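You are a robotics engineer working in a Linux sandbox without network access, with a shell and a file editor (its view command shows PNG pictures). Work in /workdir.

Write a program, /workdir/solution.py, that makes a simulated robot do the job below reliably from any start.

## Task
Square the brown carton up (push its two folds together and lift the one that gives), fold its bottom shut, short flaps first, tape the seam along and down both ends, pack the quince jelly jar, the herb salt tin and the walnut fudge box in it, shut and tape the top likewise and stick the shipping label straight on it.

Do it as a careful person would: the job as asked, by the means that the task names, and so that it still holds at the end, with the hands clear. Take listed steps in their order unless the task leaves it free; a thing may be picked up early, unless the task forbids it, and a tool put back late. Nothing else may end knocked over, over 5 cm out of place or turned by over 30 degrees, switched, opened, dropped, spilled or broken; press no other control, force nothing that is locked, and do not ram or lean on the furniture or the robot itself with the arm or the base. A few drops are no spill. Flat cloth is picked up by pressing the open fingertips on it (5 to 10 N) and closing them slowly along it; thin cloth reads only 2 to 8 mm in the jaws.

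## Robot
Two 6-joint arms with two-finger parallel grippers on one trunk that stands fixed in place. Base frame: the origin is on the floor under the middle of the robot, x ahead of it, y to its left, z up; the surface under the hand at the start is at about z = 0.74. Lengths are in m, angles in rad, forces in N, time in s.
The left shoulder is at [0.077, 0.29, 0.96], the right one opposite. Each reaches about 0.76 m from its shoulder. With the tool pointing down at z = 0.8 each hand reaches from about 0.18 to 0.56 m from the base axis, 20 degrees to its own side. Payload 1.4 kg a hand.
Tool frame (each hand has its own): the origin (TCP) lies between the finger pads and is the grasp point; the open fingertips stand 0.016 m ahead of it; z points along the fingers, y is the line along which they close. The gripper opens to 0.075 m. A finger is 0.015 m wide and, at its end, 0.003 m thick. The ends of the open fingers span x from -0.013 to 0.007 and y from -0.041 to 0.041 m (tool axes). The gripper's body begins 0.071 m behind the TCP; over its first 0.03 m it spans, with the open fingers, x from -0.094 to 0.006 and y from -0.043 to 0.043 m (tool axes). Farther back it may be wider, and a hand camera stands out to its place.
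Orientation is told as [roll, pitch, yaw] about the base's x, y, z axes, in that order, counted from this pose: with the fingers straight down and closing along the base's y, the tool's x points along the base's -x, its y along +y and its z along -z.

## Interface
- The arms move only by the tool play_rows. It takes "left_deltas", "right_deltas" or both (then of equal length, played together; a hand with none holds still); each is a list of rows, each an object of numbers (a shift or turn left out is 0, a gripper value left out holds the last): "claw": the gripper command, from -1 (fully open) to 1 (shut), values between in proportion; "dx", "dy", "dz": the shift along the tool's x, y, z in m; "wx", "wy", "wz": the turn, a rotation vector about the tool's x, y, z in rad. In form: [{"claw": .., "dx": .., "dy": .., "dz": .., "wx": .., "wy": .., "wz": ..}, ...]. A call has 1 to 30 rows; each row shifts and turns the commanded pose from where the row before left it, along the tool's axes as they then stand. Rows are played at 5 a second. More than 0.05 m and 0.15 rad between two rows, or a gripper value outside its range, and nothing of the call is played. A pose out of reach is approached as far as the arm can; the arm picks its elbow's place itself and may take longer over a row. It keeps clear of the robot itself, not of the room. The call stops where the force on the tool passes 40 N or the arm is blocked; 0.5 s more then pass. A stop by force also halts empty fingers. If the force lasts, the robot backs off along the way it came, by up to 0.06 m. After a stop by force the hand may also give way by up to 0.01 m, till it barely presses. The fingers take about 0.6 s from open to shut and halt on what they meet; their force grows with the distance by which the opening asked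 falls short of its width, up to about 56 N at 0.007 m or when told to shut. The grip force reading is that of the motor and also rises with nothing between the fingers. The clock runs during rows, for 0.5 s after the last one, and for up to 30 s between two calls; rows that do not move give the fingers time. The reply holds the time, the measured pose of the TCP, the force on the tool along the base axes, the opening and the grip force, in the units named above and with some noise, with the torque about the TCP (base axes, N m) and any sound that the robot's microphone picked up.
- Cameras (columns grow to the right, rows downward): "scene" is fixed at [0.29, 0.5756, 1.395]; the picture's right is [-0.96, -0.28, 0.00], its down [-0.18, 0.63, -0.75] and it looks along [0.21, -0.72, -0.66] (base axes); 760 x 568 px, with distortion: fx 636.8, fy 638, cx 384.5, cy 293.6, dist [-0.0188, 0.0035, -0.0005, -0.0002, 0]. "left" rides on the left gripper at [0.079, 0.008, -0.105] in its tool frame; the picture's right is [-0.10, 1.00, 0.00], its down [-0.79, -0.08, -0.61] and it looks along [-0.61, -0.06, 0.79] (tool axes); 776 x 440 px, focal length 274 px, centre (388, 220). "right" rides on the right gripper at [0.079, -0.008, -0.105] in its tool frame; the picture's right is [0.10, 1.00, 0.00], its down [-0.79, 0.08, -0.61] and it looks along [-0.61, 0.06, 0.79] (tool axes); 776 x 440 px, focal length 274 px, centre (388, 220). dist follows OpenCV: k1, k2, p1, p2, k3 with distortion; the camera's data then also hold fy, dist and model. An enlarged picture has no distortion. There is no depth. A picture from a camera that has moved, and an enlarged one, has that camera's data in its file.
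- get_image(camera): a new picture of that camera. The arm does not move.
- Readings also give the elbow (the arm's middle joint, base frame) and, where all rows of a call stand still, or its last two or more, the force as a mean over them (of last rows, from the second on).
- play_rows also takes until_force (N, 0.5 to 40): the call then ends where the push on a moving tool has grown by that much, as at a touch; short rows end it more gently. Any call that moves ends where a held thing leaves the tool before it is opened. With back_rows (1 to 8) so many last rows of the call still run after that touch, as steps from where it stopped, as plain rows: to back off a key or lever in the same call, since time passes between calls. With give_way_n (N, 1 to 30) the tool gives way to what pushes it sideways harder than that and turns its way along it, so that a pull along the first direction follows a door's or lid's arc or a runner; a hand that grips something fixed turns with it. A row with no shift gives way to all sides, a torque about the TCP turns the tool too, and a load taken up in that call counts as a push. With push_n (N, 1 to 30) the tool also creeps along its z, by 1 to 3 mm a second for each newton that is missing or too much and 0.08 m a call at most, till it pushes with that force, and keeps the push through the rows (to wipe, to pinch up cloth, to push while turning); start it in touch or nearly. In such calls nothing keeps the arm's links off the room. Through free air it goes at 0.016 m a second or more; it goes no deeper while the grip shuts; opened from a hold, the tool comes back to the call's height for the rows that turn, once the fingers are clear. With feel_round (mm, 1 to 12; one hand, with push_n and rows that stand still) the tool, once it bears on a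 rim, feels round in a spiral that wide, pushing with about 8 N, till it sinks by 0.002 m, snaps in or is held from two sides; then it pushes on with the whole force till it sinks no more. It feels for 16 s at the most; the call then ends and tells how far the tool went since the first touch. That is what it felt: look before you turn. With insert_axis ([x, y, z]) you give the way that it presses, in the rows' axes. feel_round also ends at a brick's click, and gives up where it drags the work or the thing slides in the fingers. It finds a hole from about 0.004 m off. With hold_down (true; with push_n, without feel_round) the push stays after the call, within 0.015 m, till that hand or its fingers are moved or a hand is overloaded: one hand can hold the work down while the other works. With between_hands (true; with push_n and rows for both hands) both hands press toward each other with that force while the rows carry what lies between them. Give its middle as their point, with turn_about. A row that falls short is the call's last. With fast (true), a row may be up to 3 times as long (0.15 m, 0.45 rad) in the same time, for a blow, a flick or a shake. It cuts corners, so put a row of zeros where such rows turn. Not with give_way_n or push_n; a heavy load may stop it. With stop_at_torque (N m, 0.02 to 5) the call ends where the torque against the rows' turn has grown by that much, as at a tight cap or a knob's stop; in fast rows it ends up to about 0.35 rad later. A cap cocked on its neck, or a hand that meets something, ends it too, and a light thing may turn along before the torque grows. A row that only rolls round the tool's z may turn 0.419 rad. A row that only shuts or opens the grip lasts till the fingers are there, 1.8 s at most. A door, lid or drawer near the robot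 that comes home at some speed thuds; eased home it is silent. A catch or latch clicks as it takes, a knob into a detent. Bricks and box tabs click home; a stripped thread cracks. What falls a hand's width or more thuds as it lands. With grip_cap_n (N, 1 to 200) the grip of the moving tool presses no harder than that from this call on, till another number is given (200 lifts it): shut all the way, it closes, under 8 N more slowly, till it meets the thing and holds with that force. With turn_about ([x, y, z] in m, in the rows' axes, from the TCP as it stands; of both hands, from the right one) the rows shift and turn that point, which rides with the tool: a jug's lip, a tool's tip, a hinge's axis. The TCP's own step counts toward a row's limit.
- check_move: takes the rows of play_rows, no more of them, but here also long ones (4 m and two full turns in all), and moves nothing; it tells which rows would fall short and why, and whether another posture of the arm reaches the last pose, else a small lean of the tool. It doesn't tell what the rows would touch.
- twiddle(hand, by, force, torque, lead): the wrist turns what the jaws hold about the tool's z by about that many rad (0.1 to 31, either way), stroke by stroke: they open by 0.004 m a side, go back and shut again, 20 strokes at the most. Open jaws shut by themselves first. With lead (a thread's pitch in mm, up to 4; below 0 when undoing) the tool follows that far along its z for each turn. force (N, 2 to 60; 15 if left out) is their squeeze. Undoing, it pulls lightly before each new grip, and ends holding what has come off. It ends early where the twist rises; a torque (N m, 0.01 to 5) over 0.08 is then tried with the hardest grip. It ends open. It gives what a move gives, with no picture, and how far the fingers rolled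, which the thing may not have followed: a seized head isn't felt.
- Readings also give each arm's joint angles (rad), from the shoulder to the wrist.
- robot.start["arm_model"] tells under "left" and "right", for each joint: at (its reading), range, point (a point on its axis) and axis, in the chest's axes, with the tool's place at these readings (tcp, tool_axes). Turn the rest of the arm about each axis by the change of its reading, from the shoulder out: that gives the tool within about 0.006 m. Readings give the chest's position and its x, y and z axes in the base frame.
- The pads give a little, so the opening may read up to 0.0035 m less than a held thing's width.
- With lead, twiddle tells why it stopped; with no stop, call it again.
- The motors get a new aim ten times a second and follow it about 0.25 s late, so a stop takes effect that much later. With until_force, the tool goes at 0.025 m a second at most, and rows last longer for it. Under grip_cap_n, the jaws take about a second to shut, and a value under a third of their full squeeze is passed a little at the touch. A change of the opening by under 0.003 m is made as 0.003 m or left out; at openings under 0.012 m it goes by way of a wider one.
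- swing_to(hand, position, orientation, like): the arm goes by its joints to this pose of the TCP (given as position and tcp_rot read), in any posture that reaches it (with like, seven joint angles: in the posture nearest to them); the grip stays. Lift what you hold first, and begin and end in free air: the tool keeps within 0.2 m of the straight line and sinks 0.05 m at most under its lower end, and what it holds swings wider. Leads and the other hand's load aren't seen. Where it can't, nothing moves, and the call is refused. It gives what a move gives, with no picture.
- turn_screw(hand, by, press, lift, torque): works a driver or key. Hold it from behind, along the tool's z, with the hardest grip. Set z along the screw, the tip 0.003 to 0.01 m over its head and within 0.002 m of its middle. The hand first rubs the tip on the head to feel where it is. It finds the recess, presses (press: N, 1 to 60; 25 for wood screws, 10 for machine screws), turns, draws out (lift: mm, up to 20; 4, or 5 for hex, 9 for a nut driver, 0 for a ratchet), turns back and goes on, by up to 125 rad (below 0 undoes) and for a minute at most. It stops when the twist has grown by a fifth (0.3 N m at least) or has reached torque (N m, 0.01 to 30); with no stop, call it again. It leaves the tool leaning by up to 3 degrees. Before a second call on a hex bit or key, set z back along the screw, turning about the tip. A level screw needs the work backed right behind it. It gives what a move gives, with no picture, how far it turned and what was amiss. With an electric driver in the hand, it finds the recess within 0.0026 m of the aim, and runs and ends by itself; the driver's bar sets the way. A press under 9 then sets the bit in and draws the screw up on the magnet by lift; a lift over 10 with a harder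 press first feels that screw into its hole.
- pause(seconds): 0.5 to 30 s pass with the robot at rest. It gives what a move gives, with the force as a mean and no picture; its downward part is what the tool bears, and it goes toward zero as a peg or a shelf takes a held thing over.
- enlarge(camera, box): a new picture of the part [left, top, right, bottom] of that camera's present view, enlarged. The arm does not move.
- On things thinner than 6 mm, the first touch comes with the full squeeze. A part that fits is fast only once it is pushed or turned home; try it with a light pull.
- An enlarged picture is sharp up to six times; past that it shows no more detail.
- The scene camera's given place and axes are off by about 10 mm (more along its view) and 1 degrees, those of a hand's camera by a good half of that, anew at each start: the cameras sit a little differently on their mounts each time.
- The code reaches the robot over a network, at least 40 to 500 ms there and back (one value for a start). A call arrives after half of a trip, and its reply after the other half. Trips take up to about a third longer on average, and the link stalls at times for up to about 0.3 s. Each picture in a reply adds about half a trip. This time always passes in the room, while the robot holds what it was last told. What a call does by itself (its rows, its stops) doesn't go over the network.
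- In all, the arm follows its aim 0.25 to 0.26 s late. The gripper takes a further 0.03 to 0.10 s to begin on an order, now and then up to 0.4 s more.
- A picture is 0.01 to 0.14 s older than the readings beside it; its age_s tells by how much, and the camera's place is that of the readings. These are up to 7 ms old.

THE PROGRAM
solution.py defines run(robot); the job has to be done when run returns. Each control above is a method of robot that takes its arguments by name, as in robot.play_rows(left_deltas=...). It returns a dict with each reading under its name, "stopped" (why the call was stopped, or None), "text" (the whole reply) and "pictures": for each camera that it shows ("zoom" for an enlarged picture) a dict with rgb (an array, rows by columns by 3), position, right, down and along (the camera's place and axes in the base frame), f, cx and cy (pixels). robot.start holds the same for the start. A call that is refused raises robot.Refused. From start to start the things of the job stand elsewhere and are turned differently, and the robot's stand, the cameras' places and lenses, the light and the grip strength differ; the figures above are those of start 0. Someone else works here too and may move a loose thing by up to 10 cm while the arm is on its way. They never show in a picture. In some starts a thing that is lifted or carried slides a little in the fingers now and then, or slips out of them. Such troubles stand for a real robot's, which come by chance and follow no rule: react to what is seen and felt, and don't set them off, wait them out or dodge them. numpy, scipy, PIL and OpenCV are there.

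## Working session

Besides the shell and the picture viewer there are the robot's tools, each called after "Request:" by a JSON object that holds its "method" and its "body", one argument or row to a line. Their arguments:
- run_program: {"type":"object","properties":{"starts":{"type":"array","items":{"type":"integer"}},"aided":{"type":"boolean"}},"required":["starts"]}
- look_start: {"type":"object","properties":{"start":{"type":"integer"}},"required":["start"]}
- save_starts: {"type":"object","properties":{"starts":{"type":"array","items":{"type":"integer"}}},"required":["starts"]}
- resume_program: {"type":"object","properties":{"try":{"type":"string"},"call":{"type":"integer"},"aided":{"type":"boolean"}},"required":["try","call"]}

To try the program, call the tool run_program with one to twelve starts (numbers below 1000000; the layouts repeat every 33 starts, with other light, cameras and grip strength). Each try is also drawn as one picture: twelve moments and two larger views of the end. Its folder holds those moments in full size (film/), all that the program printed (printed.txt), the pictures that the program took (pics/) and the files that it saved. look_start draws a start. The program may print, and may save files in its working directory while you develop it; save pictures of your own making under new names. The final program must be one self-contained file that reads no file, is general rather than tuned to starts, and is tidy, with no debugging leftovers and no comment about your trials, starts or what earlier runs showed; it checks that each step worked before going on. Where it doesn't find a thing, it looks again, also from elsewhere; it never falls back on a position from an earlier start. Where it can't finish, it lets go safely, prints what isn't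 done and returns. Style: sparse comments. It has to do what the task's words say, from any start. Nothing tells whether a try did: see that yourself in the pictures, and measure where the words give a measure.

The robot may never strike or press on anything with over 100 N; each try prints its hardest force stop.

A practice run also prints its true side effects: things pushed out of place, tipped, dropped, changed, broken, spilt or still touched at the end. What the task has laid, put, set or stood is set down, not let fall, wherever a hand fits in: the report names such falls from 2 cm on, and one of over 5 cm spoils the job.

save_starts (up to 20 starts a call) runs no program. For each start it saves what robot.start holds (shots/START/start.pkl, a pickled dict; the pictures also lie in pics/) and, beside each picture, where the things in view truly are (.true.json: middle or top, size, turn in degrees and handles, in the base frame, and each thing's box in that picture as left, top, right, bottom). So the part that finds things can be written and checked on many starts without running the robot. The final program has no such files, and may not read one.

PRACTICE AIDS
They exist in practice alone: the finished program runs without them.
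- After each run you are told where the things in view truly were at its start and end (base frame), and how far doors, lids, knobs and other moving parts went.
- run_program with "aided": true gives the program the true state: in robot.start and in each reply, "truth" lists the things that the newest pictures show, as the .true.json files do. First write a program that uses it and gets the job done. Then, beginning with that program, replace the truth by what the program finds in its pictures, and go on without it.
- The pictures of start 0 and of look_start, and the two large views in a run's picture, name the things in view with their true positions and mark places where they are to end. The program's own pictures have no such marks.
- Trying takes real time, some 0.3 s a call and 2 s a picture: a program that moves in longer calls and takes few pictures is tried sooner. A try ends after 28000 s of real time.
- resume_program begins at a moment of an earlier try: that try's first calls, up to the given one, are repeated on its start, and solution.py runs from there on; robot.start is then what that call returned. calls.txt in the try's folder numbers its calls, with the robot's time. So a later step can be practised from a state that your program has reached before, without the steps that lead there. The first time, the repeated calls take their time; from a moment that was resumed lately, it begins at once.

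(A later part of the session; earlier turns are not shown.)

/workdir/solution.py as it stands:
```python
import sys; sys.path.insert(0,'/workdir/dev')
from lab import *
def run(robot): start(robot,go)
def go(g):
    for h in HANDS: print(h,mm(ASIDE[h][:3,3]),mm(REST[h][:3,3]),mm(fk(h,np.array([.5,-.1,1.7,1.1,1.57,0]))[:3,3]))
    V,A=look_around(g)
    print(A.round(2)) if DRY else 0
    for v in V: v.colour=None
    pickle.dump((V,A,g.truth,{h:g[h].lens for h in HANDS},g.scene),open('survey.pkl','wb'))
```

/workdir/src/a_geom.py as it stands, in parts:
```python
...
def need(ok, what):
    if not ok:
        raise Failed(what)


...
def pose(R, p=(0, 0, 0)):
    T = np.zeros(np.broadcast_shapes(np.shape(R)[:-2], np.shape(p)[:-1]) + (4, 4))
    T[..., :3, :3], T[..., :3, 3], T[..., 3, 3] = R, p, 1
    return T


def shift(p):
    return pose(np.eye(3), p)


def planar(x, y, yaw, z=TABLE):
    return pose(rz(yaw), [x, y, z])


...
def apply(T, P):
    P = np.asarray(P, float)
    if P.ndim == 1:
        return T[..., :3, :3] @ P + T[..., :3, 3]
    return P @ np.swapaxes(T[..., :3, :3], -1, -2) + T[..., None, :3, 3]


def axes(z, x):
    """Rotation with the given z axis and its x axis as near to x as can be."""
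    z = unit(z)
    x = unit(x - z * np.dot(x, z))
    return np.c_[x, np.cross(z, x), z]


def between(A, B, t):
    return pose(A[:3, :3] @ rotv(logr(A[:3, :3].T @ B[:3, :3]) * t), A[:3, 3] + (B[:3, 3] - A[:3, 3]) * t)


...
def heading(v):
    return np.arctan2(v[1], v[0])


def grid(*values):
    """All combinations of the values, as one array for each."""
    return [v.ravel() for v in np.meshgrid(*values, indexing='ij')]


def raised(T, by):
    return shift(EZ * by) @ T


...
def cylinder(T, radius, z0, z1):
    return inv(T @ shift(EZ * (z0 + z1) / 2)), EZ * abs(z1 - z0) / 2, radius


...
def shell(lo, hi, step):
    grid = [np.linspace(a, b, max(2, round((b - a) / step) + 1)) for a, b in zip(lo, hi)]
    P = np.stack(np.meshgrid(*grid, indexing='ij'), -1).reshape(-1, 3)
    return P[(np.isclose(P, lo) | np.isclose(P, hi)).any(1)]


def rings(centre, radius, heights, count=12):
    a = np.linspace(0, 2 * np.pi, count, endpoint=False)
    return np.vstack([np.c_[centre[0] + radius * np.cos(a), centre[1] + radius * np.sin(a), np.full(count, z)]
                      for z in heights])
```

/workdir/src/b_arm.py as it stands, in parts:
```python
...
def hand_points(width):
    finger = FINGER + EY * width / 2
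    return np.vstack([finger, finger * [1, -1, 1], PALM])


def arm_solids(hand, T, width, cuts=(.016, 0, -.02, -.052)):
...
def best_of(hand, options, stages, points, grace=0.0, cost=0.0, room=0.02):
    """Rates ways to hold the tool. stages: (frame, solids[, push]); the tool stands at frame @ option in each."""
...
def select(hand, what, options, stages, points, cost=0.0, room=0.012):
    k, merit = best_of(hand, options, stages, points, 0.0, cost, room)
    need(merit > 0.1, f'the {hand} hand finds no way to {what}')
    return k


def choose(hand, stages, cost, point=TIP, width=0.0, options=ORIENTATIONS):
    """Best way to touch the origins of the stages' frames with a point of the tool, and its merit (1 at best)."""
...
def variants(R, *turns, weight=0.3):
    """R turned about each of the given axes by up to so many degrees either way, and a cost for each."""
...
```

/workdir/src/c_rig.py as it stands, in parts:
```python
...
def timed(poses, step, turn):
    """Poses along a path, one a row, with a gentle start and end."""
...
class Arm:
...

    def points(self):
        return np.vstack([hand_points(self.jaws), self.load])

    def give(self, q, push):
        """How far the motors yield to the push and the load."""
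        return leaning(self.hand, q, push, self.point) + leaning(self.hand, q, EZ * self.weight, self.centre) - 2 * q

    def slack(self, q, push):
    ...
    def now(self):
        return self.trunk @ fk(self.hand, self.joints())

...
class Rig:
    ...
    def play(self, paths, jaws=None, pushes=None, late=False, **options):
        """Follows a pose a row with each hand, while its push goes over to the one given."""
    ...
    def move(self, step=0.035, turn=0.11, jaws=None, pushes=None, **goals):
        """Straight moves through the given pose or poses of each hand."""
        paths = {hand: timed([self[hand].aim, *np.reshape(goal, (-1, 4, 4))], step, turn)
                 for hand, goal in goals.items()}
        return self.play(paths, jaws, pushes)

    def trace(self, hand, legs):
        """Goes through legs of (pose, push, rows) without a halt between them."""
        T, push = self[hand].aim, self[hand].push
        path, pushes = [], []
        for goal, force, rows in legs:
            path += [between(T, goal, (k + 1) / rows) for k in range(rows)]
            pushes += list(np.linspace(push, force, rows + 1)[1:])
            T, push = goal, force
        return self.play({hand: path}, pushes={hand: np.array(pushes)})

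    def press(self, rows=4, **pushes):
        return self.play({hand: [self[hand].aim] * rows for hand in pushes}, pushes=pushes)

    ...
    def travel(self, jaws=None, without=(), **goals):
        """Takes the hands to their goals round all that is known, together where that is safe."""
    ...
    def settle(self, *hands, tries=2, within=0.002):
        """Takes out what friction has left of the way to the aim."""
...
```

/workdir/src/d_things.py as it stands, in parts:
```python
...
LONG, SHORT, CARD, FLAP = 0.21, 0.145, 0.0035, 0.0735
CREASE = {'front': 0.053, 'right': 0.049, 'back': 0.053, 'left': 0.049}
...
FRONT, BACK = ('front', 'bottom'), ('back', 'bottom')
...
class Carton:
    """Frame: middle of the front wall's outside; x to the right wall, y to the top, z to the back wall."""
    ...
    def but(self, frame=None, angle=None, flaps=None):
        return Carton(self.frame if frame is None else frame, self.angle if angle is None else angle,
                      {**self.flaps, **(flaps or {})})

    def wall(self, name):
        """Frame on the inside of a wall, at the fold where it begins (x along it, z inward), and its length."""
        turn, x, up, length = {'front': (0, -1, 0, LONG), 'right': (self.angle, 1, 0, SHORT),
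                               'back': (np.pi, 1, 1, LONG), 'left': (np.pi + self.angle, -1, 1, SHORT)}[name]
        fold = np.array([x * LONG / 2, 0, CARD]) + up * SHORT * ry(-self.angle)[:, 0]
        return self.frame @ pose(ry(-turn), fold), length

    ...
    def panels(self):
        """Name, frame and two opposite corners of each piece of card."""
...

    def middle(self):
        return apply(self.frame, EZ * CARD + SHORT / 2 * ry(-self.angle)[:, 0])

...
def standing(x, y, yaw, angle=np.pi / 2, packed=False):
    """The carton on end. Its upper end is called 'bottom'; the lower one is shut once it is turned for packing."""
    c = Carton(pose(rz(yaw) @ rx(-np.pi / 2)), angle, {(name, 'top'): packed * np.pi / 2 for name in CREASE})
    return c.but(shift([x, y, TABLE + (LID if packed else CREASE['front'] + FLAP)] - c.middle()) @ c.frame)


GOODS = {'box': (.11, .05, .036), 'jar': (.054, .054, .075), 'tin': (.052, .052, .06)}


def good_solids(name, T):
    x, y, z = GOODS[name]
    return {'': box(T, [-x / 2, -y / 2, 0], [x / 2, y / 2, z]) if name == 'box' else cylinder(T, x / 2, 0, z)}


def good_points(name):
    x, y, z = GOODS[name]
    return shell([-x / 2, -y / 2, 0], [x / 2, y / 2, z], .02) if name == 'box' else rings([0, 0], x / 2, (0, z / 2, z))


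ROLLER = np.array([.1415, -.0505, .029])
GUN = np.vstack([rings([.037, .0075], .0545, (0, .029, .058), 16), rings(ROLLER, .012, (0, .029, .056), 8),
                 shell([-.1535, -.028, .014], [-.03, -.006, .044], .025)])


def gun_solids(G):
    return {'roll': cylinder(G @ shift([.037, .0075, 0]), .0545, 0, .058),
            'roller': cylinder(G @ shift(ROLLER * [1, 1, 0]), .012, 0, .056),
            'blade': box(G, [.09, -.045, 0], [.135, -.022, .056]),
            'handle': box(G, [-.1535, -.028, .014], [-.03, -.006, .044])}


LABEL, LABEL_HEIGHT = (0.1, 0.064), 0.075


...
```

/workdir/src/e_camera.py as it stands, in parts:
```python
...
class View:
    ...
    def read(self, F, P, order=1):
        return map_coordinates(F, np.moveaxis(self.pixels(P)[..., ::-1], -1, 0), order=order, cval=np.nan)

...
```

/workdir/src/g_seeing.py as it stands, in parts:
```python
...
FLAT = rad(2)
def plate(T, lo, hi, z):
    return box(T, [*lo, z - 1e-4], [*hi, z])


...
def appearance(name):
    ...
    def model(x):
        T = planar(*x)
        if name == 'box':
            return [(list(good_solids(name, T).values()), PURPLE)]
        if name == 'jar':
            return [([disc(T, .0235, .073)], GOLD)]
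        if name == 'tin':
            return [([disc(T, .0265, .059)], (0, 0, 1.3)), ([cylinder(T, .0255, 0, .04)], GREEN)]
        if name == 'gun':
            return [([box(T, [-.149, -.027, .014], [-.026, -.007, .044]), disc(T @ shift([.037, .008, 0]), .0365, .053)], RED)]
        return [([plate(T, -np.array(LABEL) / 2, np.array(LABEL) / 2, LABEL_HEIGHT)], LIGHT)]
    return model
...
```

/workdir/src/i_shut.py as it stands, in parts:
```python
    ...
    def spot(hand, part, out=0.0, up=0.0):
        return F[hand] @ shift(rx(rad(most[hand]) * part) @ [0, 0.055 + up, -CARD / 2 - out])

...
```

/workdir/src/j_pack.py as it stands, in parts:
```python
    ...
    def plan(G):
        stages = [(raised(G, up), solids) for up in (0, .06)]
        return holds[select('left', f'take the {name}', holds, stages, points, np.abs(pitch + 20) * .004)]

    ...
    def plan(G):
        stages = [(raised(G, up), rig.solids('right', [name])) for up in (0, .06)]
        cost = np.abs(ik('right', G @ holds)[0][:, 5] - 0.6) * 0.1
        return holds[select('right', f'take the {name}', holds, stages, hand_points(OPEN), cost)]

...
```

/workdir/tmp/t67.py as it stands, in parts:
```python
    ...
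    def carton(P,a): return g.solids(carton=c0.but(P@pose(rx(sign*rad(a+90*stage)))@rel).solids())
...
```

```bash
cd /workdir; cp -r src tmp/src_bak1; git init -q 2>/dev/null; rm -rf .git
cat > src/h_carton.py <<'E'
# ---------------------------------------------------------------- squaring up and moving the carton

SPOT = {False: (0.445, -0.185, rad(135)), True: (0.467, -0.19, rad(135))}
PAD = np.array([.003, -OPEN / 2, .011])
EDGE = EY * (CREASE['front'] + FLAP)
SPLAY = rad(-18)


def beyond_tips(width):
    points = hand_points(width)
    return points[points[:, 2] < -0.01]


def touch_options(point, R, *turns):
    options, cost = variants(R, *turns)
    return pose(options, -options @ point), cost


def on_fold(angle, out=0.0, up=0.0):
    """Where a pad lies on the right wall, next to the fold that gives, in the carton's frame."""
    lean = rad(np.interp(angle, [2, 5, 18, 50, 100], [22, 23, 40, 40, 22]))
    W = Carton(np.eye(4), rad(angle)).wall('right')[0]
    point = apply(W, [np.interp(angle, [15, 50], [.1415, .1285]), -.072, -CARD]) + [out, 0, up]
    return pose(axes([-np.sin(lean), 0, -np.cos(lean)], -EY), point)


def on_strip(y, z):
    return shift([.022, y, z])


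def plan_opening(rig, C):
    """How the left hand pins the lower flap and the right one lifts the fold, and the merit of that."""
    solids = rig.solids(without=['carton'])
    pins, cost = touch_options(TIP, axes([.4, .62, -1], -EX), (EX, 7), ([0, .85, .53], 30), (EZ, 12))
    stages = [(C @ on_strip(*p), solids) for p in ((-.117, .004), (-.145, .03))]
    stages.append((stages[0][0], TRUNK, C[:3, :3] @ [0, 2, -8]))
    k, merit = best_of('left', pins, stages, beyond_tips(0), 0, cost, 0.012)
    solids.update(arm_solids('left', stages[0][0] @ pins[k], 0))
    pads, cost = touch_options(PAD, np.eye(3), (EY, 55), (EZ, 14), (EX, 7))
    stages = [(C @ on_fold(*p), solids) for p in ((2, .01, .035), (2, .01), (18,), (50,), (48, .02, .04), (103,))]
    j, other = best_of('right', pads, stages, beyond_tips(OPEN), 0, cost, 0.012)
    return pins[k], pads[j], min(merit, other)


def plan_slide(rig, C, D):
    """The two hands' poses against the flat carton's folds, in its frame, and their merit."""
    holds, merit = {}, 1
    for hand, x, ways in (('left', -.111, [axes([.35, 0, -1], -EX)]),
                          ('right', .256, [axes(-EZ, EX), axes([.5, 0, -1], -EY)])):
        options, cost = touch_options(TIP, ways, (EY, 15), (EX, 45), (EZ, 20))
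        stages = [(T @ shift([x + SIDE[hand] * .008, 0, up]), rig.solids(carton=Carton(T, FLAT).solids()))
                  for T, up in ((C, .04), (C, 0), (D, 0))]
        k, own = best_of(hand, options, stages, beyond_tips(0), 0, cost, 0.015)
        holds[hand], merit = shift([x, 0, .002]) @ options[k], min(merit, own)
    return holds, merit


def flat_goal(rig):
    """The nearest place for the flat carton at which it can be opened and stood up."""
    C = rig.carton.frame
    x, y, turn = grid(np.arange(-2, 5) * .025, np.arange(-4, 2) * .03, rad([-20, -10, 0, 10, 20]))
    costs = np.hypot(np.hypot(x, y), turn * 0.25) * 3
    rim = shell([-.11, -.127, .005], [.255, .127, .005], .03)
    best = (0.1, None)
    for k in np.argsort(costs):
        D = shift([x[k], y[k], 0]) @ C @ shift(EX * .07) @ pose(rz(turn[k])) @ shift(-EX * .07)
        worth = 0.6 if costs[k] else 1
        if best[0] >= min(worth - costs[k], 0.5):
            break
        if costs[k] and (rig.on_table(apply(D, [[.022, -.14, 0], [.26, -.072, 0]])).min() < 0.005 or
                         rig.room(apply(D, rim), ['carton', *GOODS]).min() < 0.02):
            continue
        merit = plan_opening(rig, D)[2]
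        if merit > best[0]:
            merit = min(merit, plan_standing(rig, Carton(D, rad(45)))[2], plan_slide(rig, C, D)[1] if costs[k] else 1)
        best = max(best, (min(merit, worth) - costs[k], D), key=lambda pair: pair[0])
    need(best[1] is not None, 'the flat carton lies out of reach')
    return best[1]


def slide_flat(rig, D):
    C = rig.carton.frame
    holds, merit = plan_slide(rig, C, D)
    need(merit > 0.1, 'the flat carton cannot be slid')

    def both(T, out=0.0, up=0.0):
        return {hand: T @ shift([SIDE[hand] * out, 0, up]) @ holds[hand] for hand in HANDS}

    def squeeze(T, force, down):
        return {hand: T[:3, :3] @ [-SIDE[hand] * force, 0, -down] for hand in HANDS}

    rig.travel(**both(C, .01, .04), jaws=dict.fromkeys(HANDS, 0))
    rig.move(**both(C, .01), step=.015, pushes=squeeze(C, 0, 1.5))
    rig.move(**both(C), step=.005, pushes=squeeze(C, 3.5, 1.5))
    rig.move(**both(D), step=.01, turn=.03, pushes=squeeze(D, 3.5, 1.5))
    rig.move(**both(D, .01), step=.01, pushes=squeeze(D, 0, 0))
    rig.move(**both(D, .01, .05))
    return rig.see_carton(Carton(D, FLAT))


def feel_height(rig, hand, T, push):
    """Presses the fingertips down at T, and tells how high over the table they come to rest."""
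    rig.move(**{hand: T}, step=0.005, pushes={hand: push})
    rig.press(2, **{hand: push})
    return apply(rig[hand].now(), TIP)[2] - TABLE


def open_up(rig):
    """Pins the lower flap's bare strip, pushes the right fold toward the left one and lifts it till the walls give."""
    c = rig.carton
    pin, pad, merit = plan_opening(rig, c.frame)
    need(merit > 0.1, 'the flat carton lies out of reach')
    rig['right'].point = PAD
    rig.travel(left=c.frame @ on_strip(-.145, .035) @ pin, right=c.frame @ on_fold(2, .01, .035) @ pad,
               jaws={'left': 0, 'right': OPEN})
    C = rig.see_carton(c).frame
    if gap(C, c.frame)[0] > 0.015:
        return rig.carton
    down = C[:3, :3] @ [0, 1, -4]
    table = feel_height(rig, 'left', C @ on_strip(-.143, 0) @ pin, down)
    for height in (.007, .0055, .0085, .007):
        rig.move(left=C @ on_strip(-.138, table + .013) @ pin, pushes={'left': 0 * EZ})
        rig.move(left=C @ on_strip(-.134, table + height) @ pin, step=.005)
        rig.settle('left', within=0.001)
        rig.move(left=C @ on_strip(-.118, table + height) @ pin, step=.005)
        found = feel_height(rig, 'left', C @ on_strip(-.118, table + CARD) @ pin, down) - table
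        rig.debug(f'pin {table:.4f} {found:.4f}')
        if abs(found - CARD) < 0.0022:
            break
    rig.move(right=[C @ on_fold(2, *p) @ pad for p in ((.01, .015), (.007,))], step=.01,
             pushes={'right': -EZ * 0.5})
    rig.press(left=2 * down)
    rig.move(right=C @ on_fold(2) @ pad, step=.005, pushes={'right': C[:3, :3] @ [-2, -.4, 0]})
    rig.move(right=[C @ on_fold(t) @ pad for t in np.linspace(3, 103, 60)], step=.02, turn=.1)
    rig.debug('opened')
    rig.move(right=[C @ on_fold(*p) @ pad for p in (*((t, .004) for t in np.linspace(95, 48, 7)), (48, .02, .05))],
             step=.025, pushes={'right': 0 * EZ})
    rig.press(left=0 * EZ)
    rig.move(left=C @ on_strip(-.155, .04) @ pin)
    rig['right'].point = TIP
    rig.travel(left=REST['left'])
    return rig.see_carton(Carton(C, rad(45)), Carton(C, FLAT), Carton(C, rad(22)))


def slanted(slant, side):
    """The tool's axes with the jaws astride a flap, coming in over its free edge at a slant."""
    z = np.c_[np.sin(rad(slant)), -np.cos(rad(slant)), 0 * slant]
    y = side[:, None] * EZ
    return np.stack([np.cross(y, z), y, z], -1)


def pinches(slants, places, depth):
    """Ways to take a flap by its faces, in the flap's frame, with the slant and the place of each."""
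    slant, place, side = grid(slants, places, (-1, 1))
    tips = np.c_[place, 0 * place + FLAP - depth, 0 * place]
    return pose(slanted(slant, side), tips) @ shift(-TIP), slant, place


def tilted(E, degrees):
    """The carton's frame when it is tilted about the far edge of its lowest flap, which lies at E."""
    return E @ pose(rx(-rad(degrees))) @ shift(-EDGE)


def astride(F, degrees, aside):
    """A flap's frame, tipped outward about its free edge and shifted to its outer side."""
    return F @ shift(EY * FLAP) @ pose(rx(-rad(degrees))) @ shift([0, -FLAP, -aside])


def rising(c, lift):
    """The states of the half-open carton on its way from lying to standing at the work spot."""
    goal = standing(*SPOT[False], c.angle)
    first, last = c.frame @ shift(EDGE), goal.frame @ shift(EDGE) @ pose(rx(np.pi / 2))
    way = [(0, 22, 0), (0, 30, .5), (.25, 42, 1), (.5, 52, 1), (.75, 62, 1), (1, 72, .5), (1, 72, 0), (1, 90, 0)]
    return [c.but(tilted(raised(between(first, last, t), up * lift), tilt), flaps={BACK: SPLAY}) for t, tilt, up in way]


def plan_standing(rig, c):
    """The right hand's hold on the upper long flap, the carton's way, and the merit of that."""
    holds, slant, place = pinches(range(-48, 49, 8), (-.06, -.03, 0, .03, .06), 0.035)
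    around, best = rig.solids(without=['carton', *GOODS]), (None, None, -9)
    A = shift(EZ * .015 - c.frame[:3, 1] * .035) @ astride(c.flap(*BACK), 40, .022)
    for lift in (.03, .06, .09):
        way = rising(c, lift)
        stages = [(T, {**around, **s.solids([BACK])}) for T, s in ((A, c), *((s.flap(*BACK), s) for s in way))]
        k, merit = best_of('right', holds, stages, hand_points(.02), 0, abs(place) * 2 + abs(slant) * .002, 0.012)
        merit = min(merit, rig.room(np.vstack([s.points() for s in way]), ['carton', *GOODS]).min() / 0.025)
        best = max(best, (holds[k], way, merit - lift), key=lambda plan: plan[2])
        if merit > 0.9:
            break
    return best


def stand_up(rig):
    """The right hand takes the half-open carton by its upper long flap and stands it bottom up."""
    c = rig.carton
    H, way, merit = plan_standing(rig, c)
    need(merit > 0, 'the right hand finds no way to stand the carton up')
    A = astride(c.flap(*BACK), 40, .022) @ H
    rig.travel(right=shift(EZ * .015 - c.frame[:3, 1] * .035) @ A, jaws={'right': OPEN})
    rig.move(right=A, step=.015)
    left = np.linspace(40, 0, 7)
    widths = 0.035 * np.sin(rad(left)) + 0.004
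    path = [astride(c.but(tilted(c.frame @ shift(EDGE), .7 * (40 - a))).flap(*BACK, -rad(.3 * (40 - a))), a,
                    (width - 0.004) / 2) @ H for a, width in zip(left, widths)]
    rig.play({'right': [between(A, path[0], .5), path[0], path[0], *path, path[-1], path[-1]]},
             {'right': [widths[0] + .004] * 3 + [*widths[1:-1], 0]})
    need(rig['right'].width > 0.0008, 'the flap is not between the fingers')
    poses = [s.flap(*BACK) @ H for s in way]
    for part in (poses[2:6], poses[6:]):
        rig.move(right=part, step=.022)
    rig.debug('stood')
    rig.play({'right': [poses[-1]] * 3}, {'right': 0.05})
    rig.move(right=raised(poses[-1], 0.012) @ shift(-EZ * 0.06))
    return rig.see_carton(way[-1].but(flaps={BACK: rad(-8)}))


def square_up(rig, most):
    """Both hands take a long flap and push the two sharp folds together, past square, so that it stays square."""
    c, flaps = rig.carton, {'right': BACK, 'left': FRONT}
    holds, slant, place = pinches(range(-48, 49, 8), (-.06, -.03, 0, .03, .06), 0.035)

    def sheared(angle, up=0.006):
        s = standing(*SPOT[False], rad(angle))
        return s.but(raised(s.frame, up), flaps=dict.fromkeys(flaps.values(), SPLAY))

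    states = [c.but(raised(c.frame, 0.006), flaps=dict.fromkeys(flaps.values(), SPLAY)), sheared(95), sheared(most)]
    H = {}
    for hand, flap in flaps.items():
        stages = [(s.flap(*flap) @ shift(EY * out), {**rig.solids(carton=s.solids([flap])),
                                                     **(arm_solids('right', s.flap(*BACK) @ H['right'], .02) if H else {})})
                  for s, out in ((states[0], .04), *((s, 0) for s in states))]
        H[hand] = holds[select(hand, 'square the carton', holds, stages, hand_points(.02),
                               abs(place) * 2 + abs(slant) * .002)]

    def both(states):
        return {hand: [s.flap(*flap) @ H[hand] for s in states] for hand, flap in flaps.items()}

    A = {hand: astride(c.flap(*flap), np.degrees(c.flaps.get(flap, 0) - SPLAY), 0) @ H[hand] for hand, flap in flaps.items()}
    rig.travel(**{hand: T @ shift(-EZ * .055) for hand, T in A.items()}, jaws=dict.fromkeys(HANDS, .06))
    rig.move(**A, step=.02)
    rig.together(both([states[0].but(c.frame)]), jaws=dict.fromkeys(HANDS, 0))
    rig.press(2, left=0 * EZ)
    need(min(arm.width for arm in rig.arms.values()) > 0.0008, 'a flap is not between the fingers')
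    rig.together(both([states[0], *map(sheared, np.linspace(np.degrees(c.angle) + 10, most, 11))]), .02)
    rig.debug('sheared')
    rig.together(both([*map(sheared, np.linspace(most, 88, 6)), sheared(88, 0)]), .02)
    rig.play({hand: [rig[hand].aim] * 3 for hand in HANDS}, dict.fromkeys(HANDS, .05))
    rig.move(**{hand: raised(rig[hand].aim, .012) @ shift(-EZ * .075) for hand in HANDS})
    return rig.see_carton(standing(*SPOT[False], rad(88)))


def turn_over(rig):
    """Two fingertips lift the carton by its ends and roll it toward its heavy, shut side. Returns how it then lies."""
    c, lid = rig.carton, rig.carton.lid()
    first = lid[2, 2] > 0.5
    pivot = apply(lid, [0, 0, -.075])
    start, end = planar(*pivot[:2], heading(lid[:3, 0]), pivot[2]), planar(.425, -.18, rad(112), .818)
    top = .888 if first else .856
    way = [(0, pivot[2], 0, 0), (.15, (pivot[2] + top) / 2 + .005, 10, 10), (.5, top, 36, 36), (1, top - .015, 65, 65),
           (1, end[2, 3], 65, 90)]
    frames = [between(start, end, t) for t, *_ in way]
    frames = [raised(P, z - P[2, 3]) for P, (_, z, *_) in zip(frames, way)]
    H = {}
    for hand in HANDS:
        inward = EX * SIDE[hand]
        F = shift(-inward * (LONG / 2 + CARD))
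        stages = [(start @ shift(-inward * .02) @ F, rig.solids())]
        for P, (*_, turn, roll) in zip(frames, way):
            T = P @ pose(rx(rad(turn))) @ F
            body = c.but(P @ pose(rx(rad(roll))) @ inv(start) @ c.frame).solids()
            stages += [(T, rig.solids(carton=body)), (T, TRUNK, P[:3, :3] @ inward * 7)]
        hold, merit = choose(hand, stages, lambda R: 0.3 * np.abs(np.arccos(R[..., 2] @ inward) - rad(55)))
        need(merit > 0.1, f'the {hand} hand finds no way to turn the carton over')
        H[hand] = F @ hold

    def both(P, turn, out=0.0):
        return {hand: P @ pose(rx(rad(turn)), -EX * SIDE[hand] * out) @ H[hand] for hand in HANDS}

    def squeeze(P, force, up=0.0):
        return {hand: P[:3, 0] * SIDE[hand] * force + EZ * up for hand in HANDS}

    rig.travel(**both(start, 0, .02), jaws=dict.fromkeys(HANDS, 0))
    rig.move(**both(start, 0, .004), step=.01)
    rig.settle(*HANDS)
    rig.move(**both(start, 0), step=.005, pushes=squeeze(start, 7))
    for P, (*_, turn, roll) in zip(frames[1:], way[1:]):
        rig.together(both(P, turn), .015, .09, pushes=squeeze(P, 7, .6 * (roll < 90)))
        rig.debug(f'turn {roll}')
    rig.press(**squeeze(end, 0))
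    rig.move(**both(end, 65, .03), step=.012)
    upright = standing(*end[:2, 3], heading(end[:3, 0]), packed=True)
    on_side, shut = (c.but(end @ pose(rx(rad(roll))) @ inv(start) @ c.frame) for roll in (90 * first, 0))
    rig.things['carton'] = {**upright.solids(), 'side': box(end, [-.11, -.11, -.1], [.11, .11, .075])}
    rig.travel(**REST)
    return rig.see_carton(upright, on_side.resting(), shut.resting(), radius=0.08)


def shift_carton(rig, goal):
    """The right hand slides the open carton to the goal by an upright flap."""
    c = rig.carton
    holds, slant, place = pinches(range(-48, 49, 8), (-.04, -.02, 0, .02, .04), .03)
    stages = [(raised(s.flap(*BACK, 0), up), rig.solids('right', carton=s.solids([BACK])))
              for s in (c, goal) for up in (0, .04)]
    H = holds[select('right', 'slide the carton', holds, stages, hand_points(.04), abs(slant) * .003 + abs(place) * 3)]
    A, B = c.flap(*BACK, 0) @ H, goal.flap(*BACK, 0) @ H
    over = c.flap(*BACK) @ H
    rig.travel(right=raised(over, 0.045), jaws={'right': 0.05})
    rig.move(right=[over, A], step=0.02)
    rig.settle('right')
    rig.play({'right': [A] * 5}, {'right': [.03, .015, .005, 0]})
    need(rig['right'].width > 0.0008, 'the flap is not between the fingers')
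    rig.move(right=[raised(between(A, B, t), 0.003) for t in (.2, .8)] + [B], step=0.015, turn=0.07)
    rig.settle('right')
    rig.play({'right': [B] * 4}, {'right': 0.04})
    rig.move(right=raised(B, 0.045))
    return rig.see_carton(goal)
E
python - <<'E'
s=open('/workdir/src/d_things.py').read()
s=s.replace('''    def middle(self):''','''    def points(self):
        return np.vstack([apply(T, shell(lo, [*hi[:2], lo[2]], 0.035)) for _, T, lo, hi in self.panels()])

    def resting(self):
        return self.but(raised(self.frame, TABLE - self.points()[:, 2].min()))

    def middle(self):''')
a=s.index("GOODS = {")
s=s[:a]+'''GOODS = {'box': (.11, .05, .036), 'jar': (.054, .054, .075), 'tin': (.052, .052, .06)}
ROLLER = np.array([.1415, -.0505, .029])
LABEL, LABEL_HEIGHT = np.array([0.1, 0.064]), 0.075


def solids_of(name, T):
    """The solids of a loose thing that stands at T; those of the label are its stand's."""
    if name == 'gun':
        return {'roll': cylinder(T @ shift([.037, .0075, 0]), .0545, 0, .058),
                'roller': cylinder(T @ shift(ROLLER * [1, 1, 0]), .012, 0, .056),
                'blade': box(T, [.09, -.045, 0], [.135, -.022, .056]),
                'handle': box(T, [-.1535, -.028, .014], [-.03, -.006, .044])}
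    if name == 'label':
        return {'post': box(T, [-.004, -.024, 0], [.07, .024, .074]),
                'plate': box(T, [-.022, -.021, .068], [.065, .021, .074]),
                'foot': box(T, [-.0225, -.045, 0], [.0825, .045, .017])}
    x, y, z = GOODS[name]
    return {'': box(T, [-x / 2, -y / 2, 0], [x / 2, y / 2, z]) if name == 'box' else cylinder(T, x / 2, 0, z)}


def points_of(name):
    if name == 'gun':
        return np.vstack([rings([.037, .0075], .0545, (0, .029, .058), 16), rings(ROLLER, .012, (0, .029, .056), 8),
                          shell([-.1535, -.028, .014], [-.03, -.006, .044], .025)])
    x, y, z = GOODS[name]
    return shell([-x / 2, -y / 2, 0], [x / 2, y / 2, z], .02) if name == 'box' else rings([0, 0], x / 2, (0, z / 2, z))
'''
open('/workdir/src/d_things.py','w').write(s)
s=open('/workdir/src/c_rig.py').read()
s=s.replace('''    def trace(self''','''    def together(self, goals, step=0.015, turn=0.09, jaws=None, pushes=None):
        """Like move, with the fingertips of both hands passing their poses at the same times."""
        ways = {hand: [T @ shift(TIP) for T in (self[hand].aim, *np.reshape(goal, (-1, 4, 4)))]
                for hand, goal in goals.items()}
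        lengths = np.max([[max(d / step, a / turn) for d, a in map(gap, way, way[1:])] for way in ways.values()], 0)
        ends = np.r_[0, np.cumsum(lengths + 1e-6)]
        clock = [T[0, 3] for T in timed([np.eye(4), shift(EX * ends[-1])], 1, 1)]
        places = np.minimum(np.interp(clock, ends, np.arange(len(ends))), len(lengths) - 1e-9)
        return self.play({hand: [between(way[int(t)], way[int(t) + 1], t % 1) @ shift(-TIP) for t in places]
                          for hand, way in ways.items()}, jaws, pushes)

    def trace(self''')
open('/workdir/src/c_rig.py','w').write(s)
s=open('/workdir/src/g_seeing.py').read()
s=s.replace("list(good_solids(name, T).values())","list(solids_of(name, T).values())").replace("plate(T, -np.array(LABEL) / 2, np.array(LABEL) / 2, LABEL_HEIGHT)","plate(T, -LABEL / 2, LABEL / 2, LABEL_HEIGHT)")
open('/workdir/src/g_seeing.py','w').write(s)
E
cat runs/072_start3/solution.py | cut -c1-240 | tail -22
```

```text
import sys; sys.path.insert(0,'/workdir/dev')
from lab import *
def run(robot): start(robot,go,'/workdir/runs/071_start3/mark_over.pkl')
def tell(g,tag):
    if DRY: return
    g.call('enlarge',camera='scene',box=[330,150,510,285]); a=g['left']; lid=g.carton.lid()
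    for t in g.newest:
        if t['name']=='shipping label': print('   ',tag,(apply(inv(lid),t['centre'])*1000).round(),t['yaw'],t['tilt'],t['foot_top_z'],a.width,'tips',*[mm(apply(inv(lid)@g[h].now(),TIP)) for h in HANDS])
def go(g):
    lid=g.carton.lid(); H,place,laid=(g.keep[k] for k in('H','place','laid')); L,R=g['left'],g['right']; D=lid@place
    low=pose((lid@laid@H)[:3,:3],apply(D@H,TIP)+EZ*.006)@shift(-TIP)
    P=D@shift([.025,-.003,0]); left=arm_solids('left',low,.01)
    K,m=choose('right',[(P,{**g.solids(),**left}),(raised(P,.04),{**g.solids(),**arm_solids('left',L.aim,.01)}),(D@shift([-.035,0,0]),g.solids())],lambda R:.5*np.arccos(-R[:,2,2]))
    L.carry(); g.move(left=raised(lid@laid@H,.012),step=.008); tell(g,'touch')
    g.move(left=lid@laid@H,step=.008); tell(g,'laid')
    g.move(left=low,step=.008); tell(g,'low')
    g.travel(right=raised(P@K,.04),jaws={'right':0}); g.move(right=raised(P@K,.003),step=.012); g.move(right=P@K,step=.005,pushes={'right':-EZ*5}); tell(g,'pressed')
    g.play({'left':[low]*3},{'left':.008}); tell(g,'open'); g.move(left=raised(low,.002)@shift(-EZ*.04),step=.008); tell(g,'out'); g.travel(left=REST['left'])
    g.press(right=0*EZ); g.move(right=raised(P@K,.03)); tell(g,'free'); g.mark('free',K=K)
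    for u,v in ((0,0),(-.035,0)):
        P=D@shift([u,v,0]); g.move(right=[raised(P@K,.03),raised(P@K,.003)],step=.015); g.move(right=P@K,step=.005,pushes={'right':-EZ*5}); g.press(right=0*EZ); g.move(right=raised(P@K,.03)); tell(g,'dab')
    g.travel(right=fk('right',np.array([.5,-.1,1.7,1.1,1.57,0]))); tell(g,'end')
```

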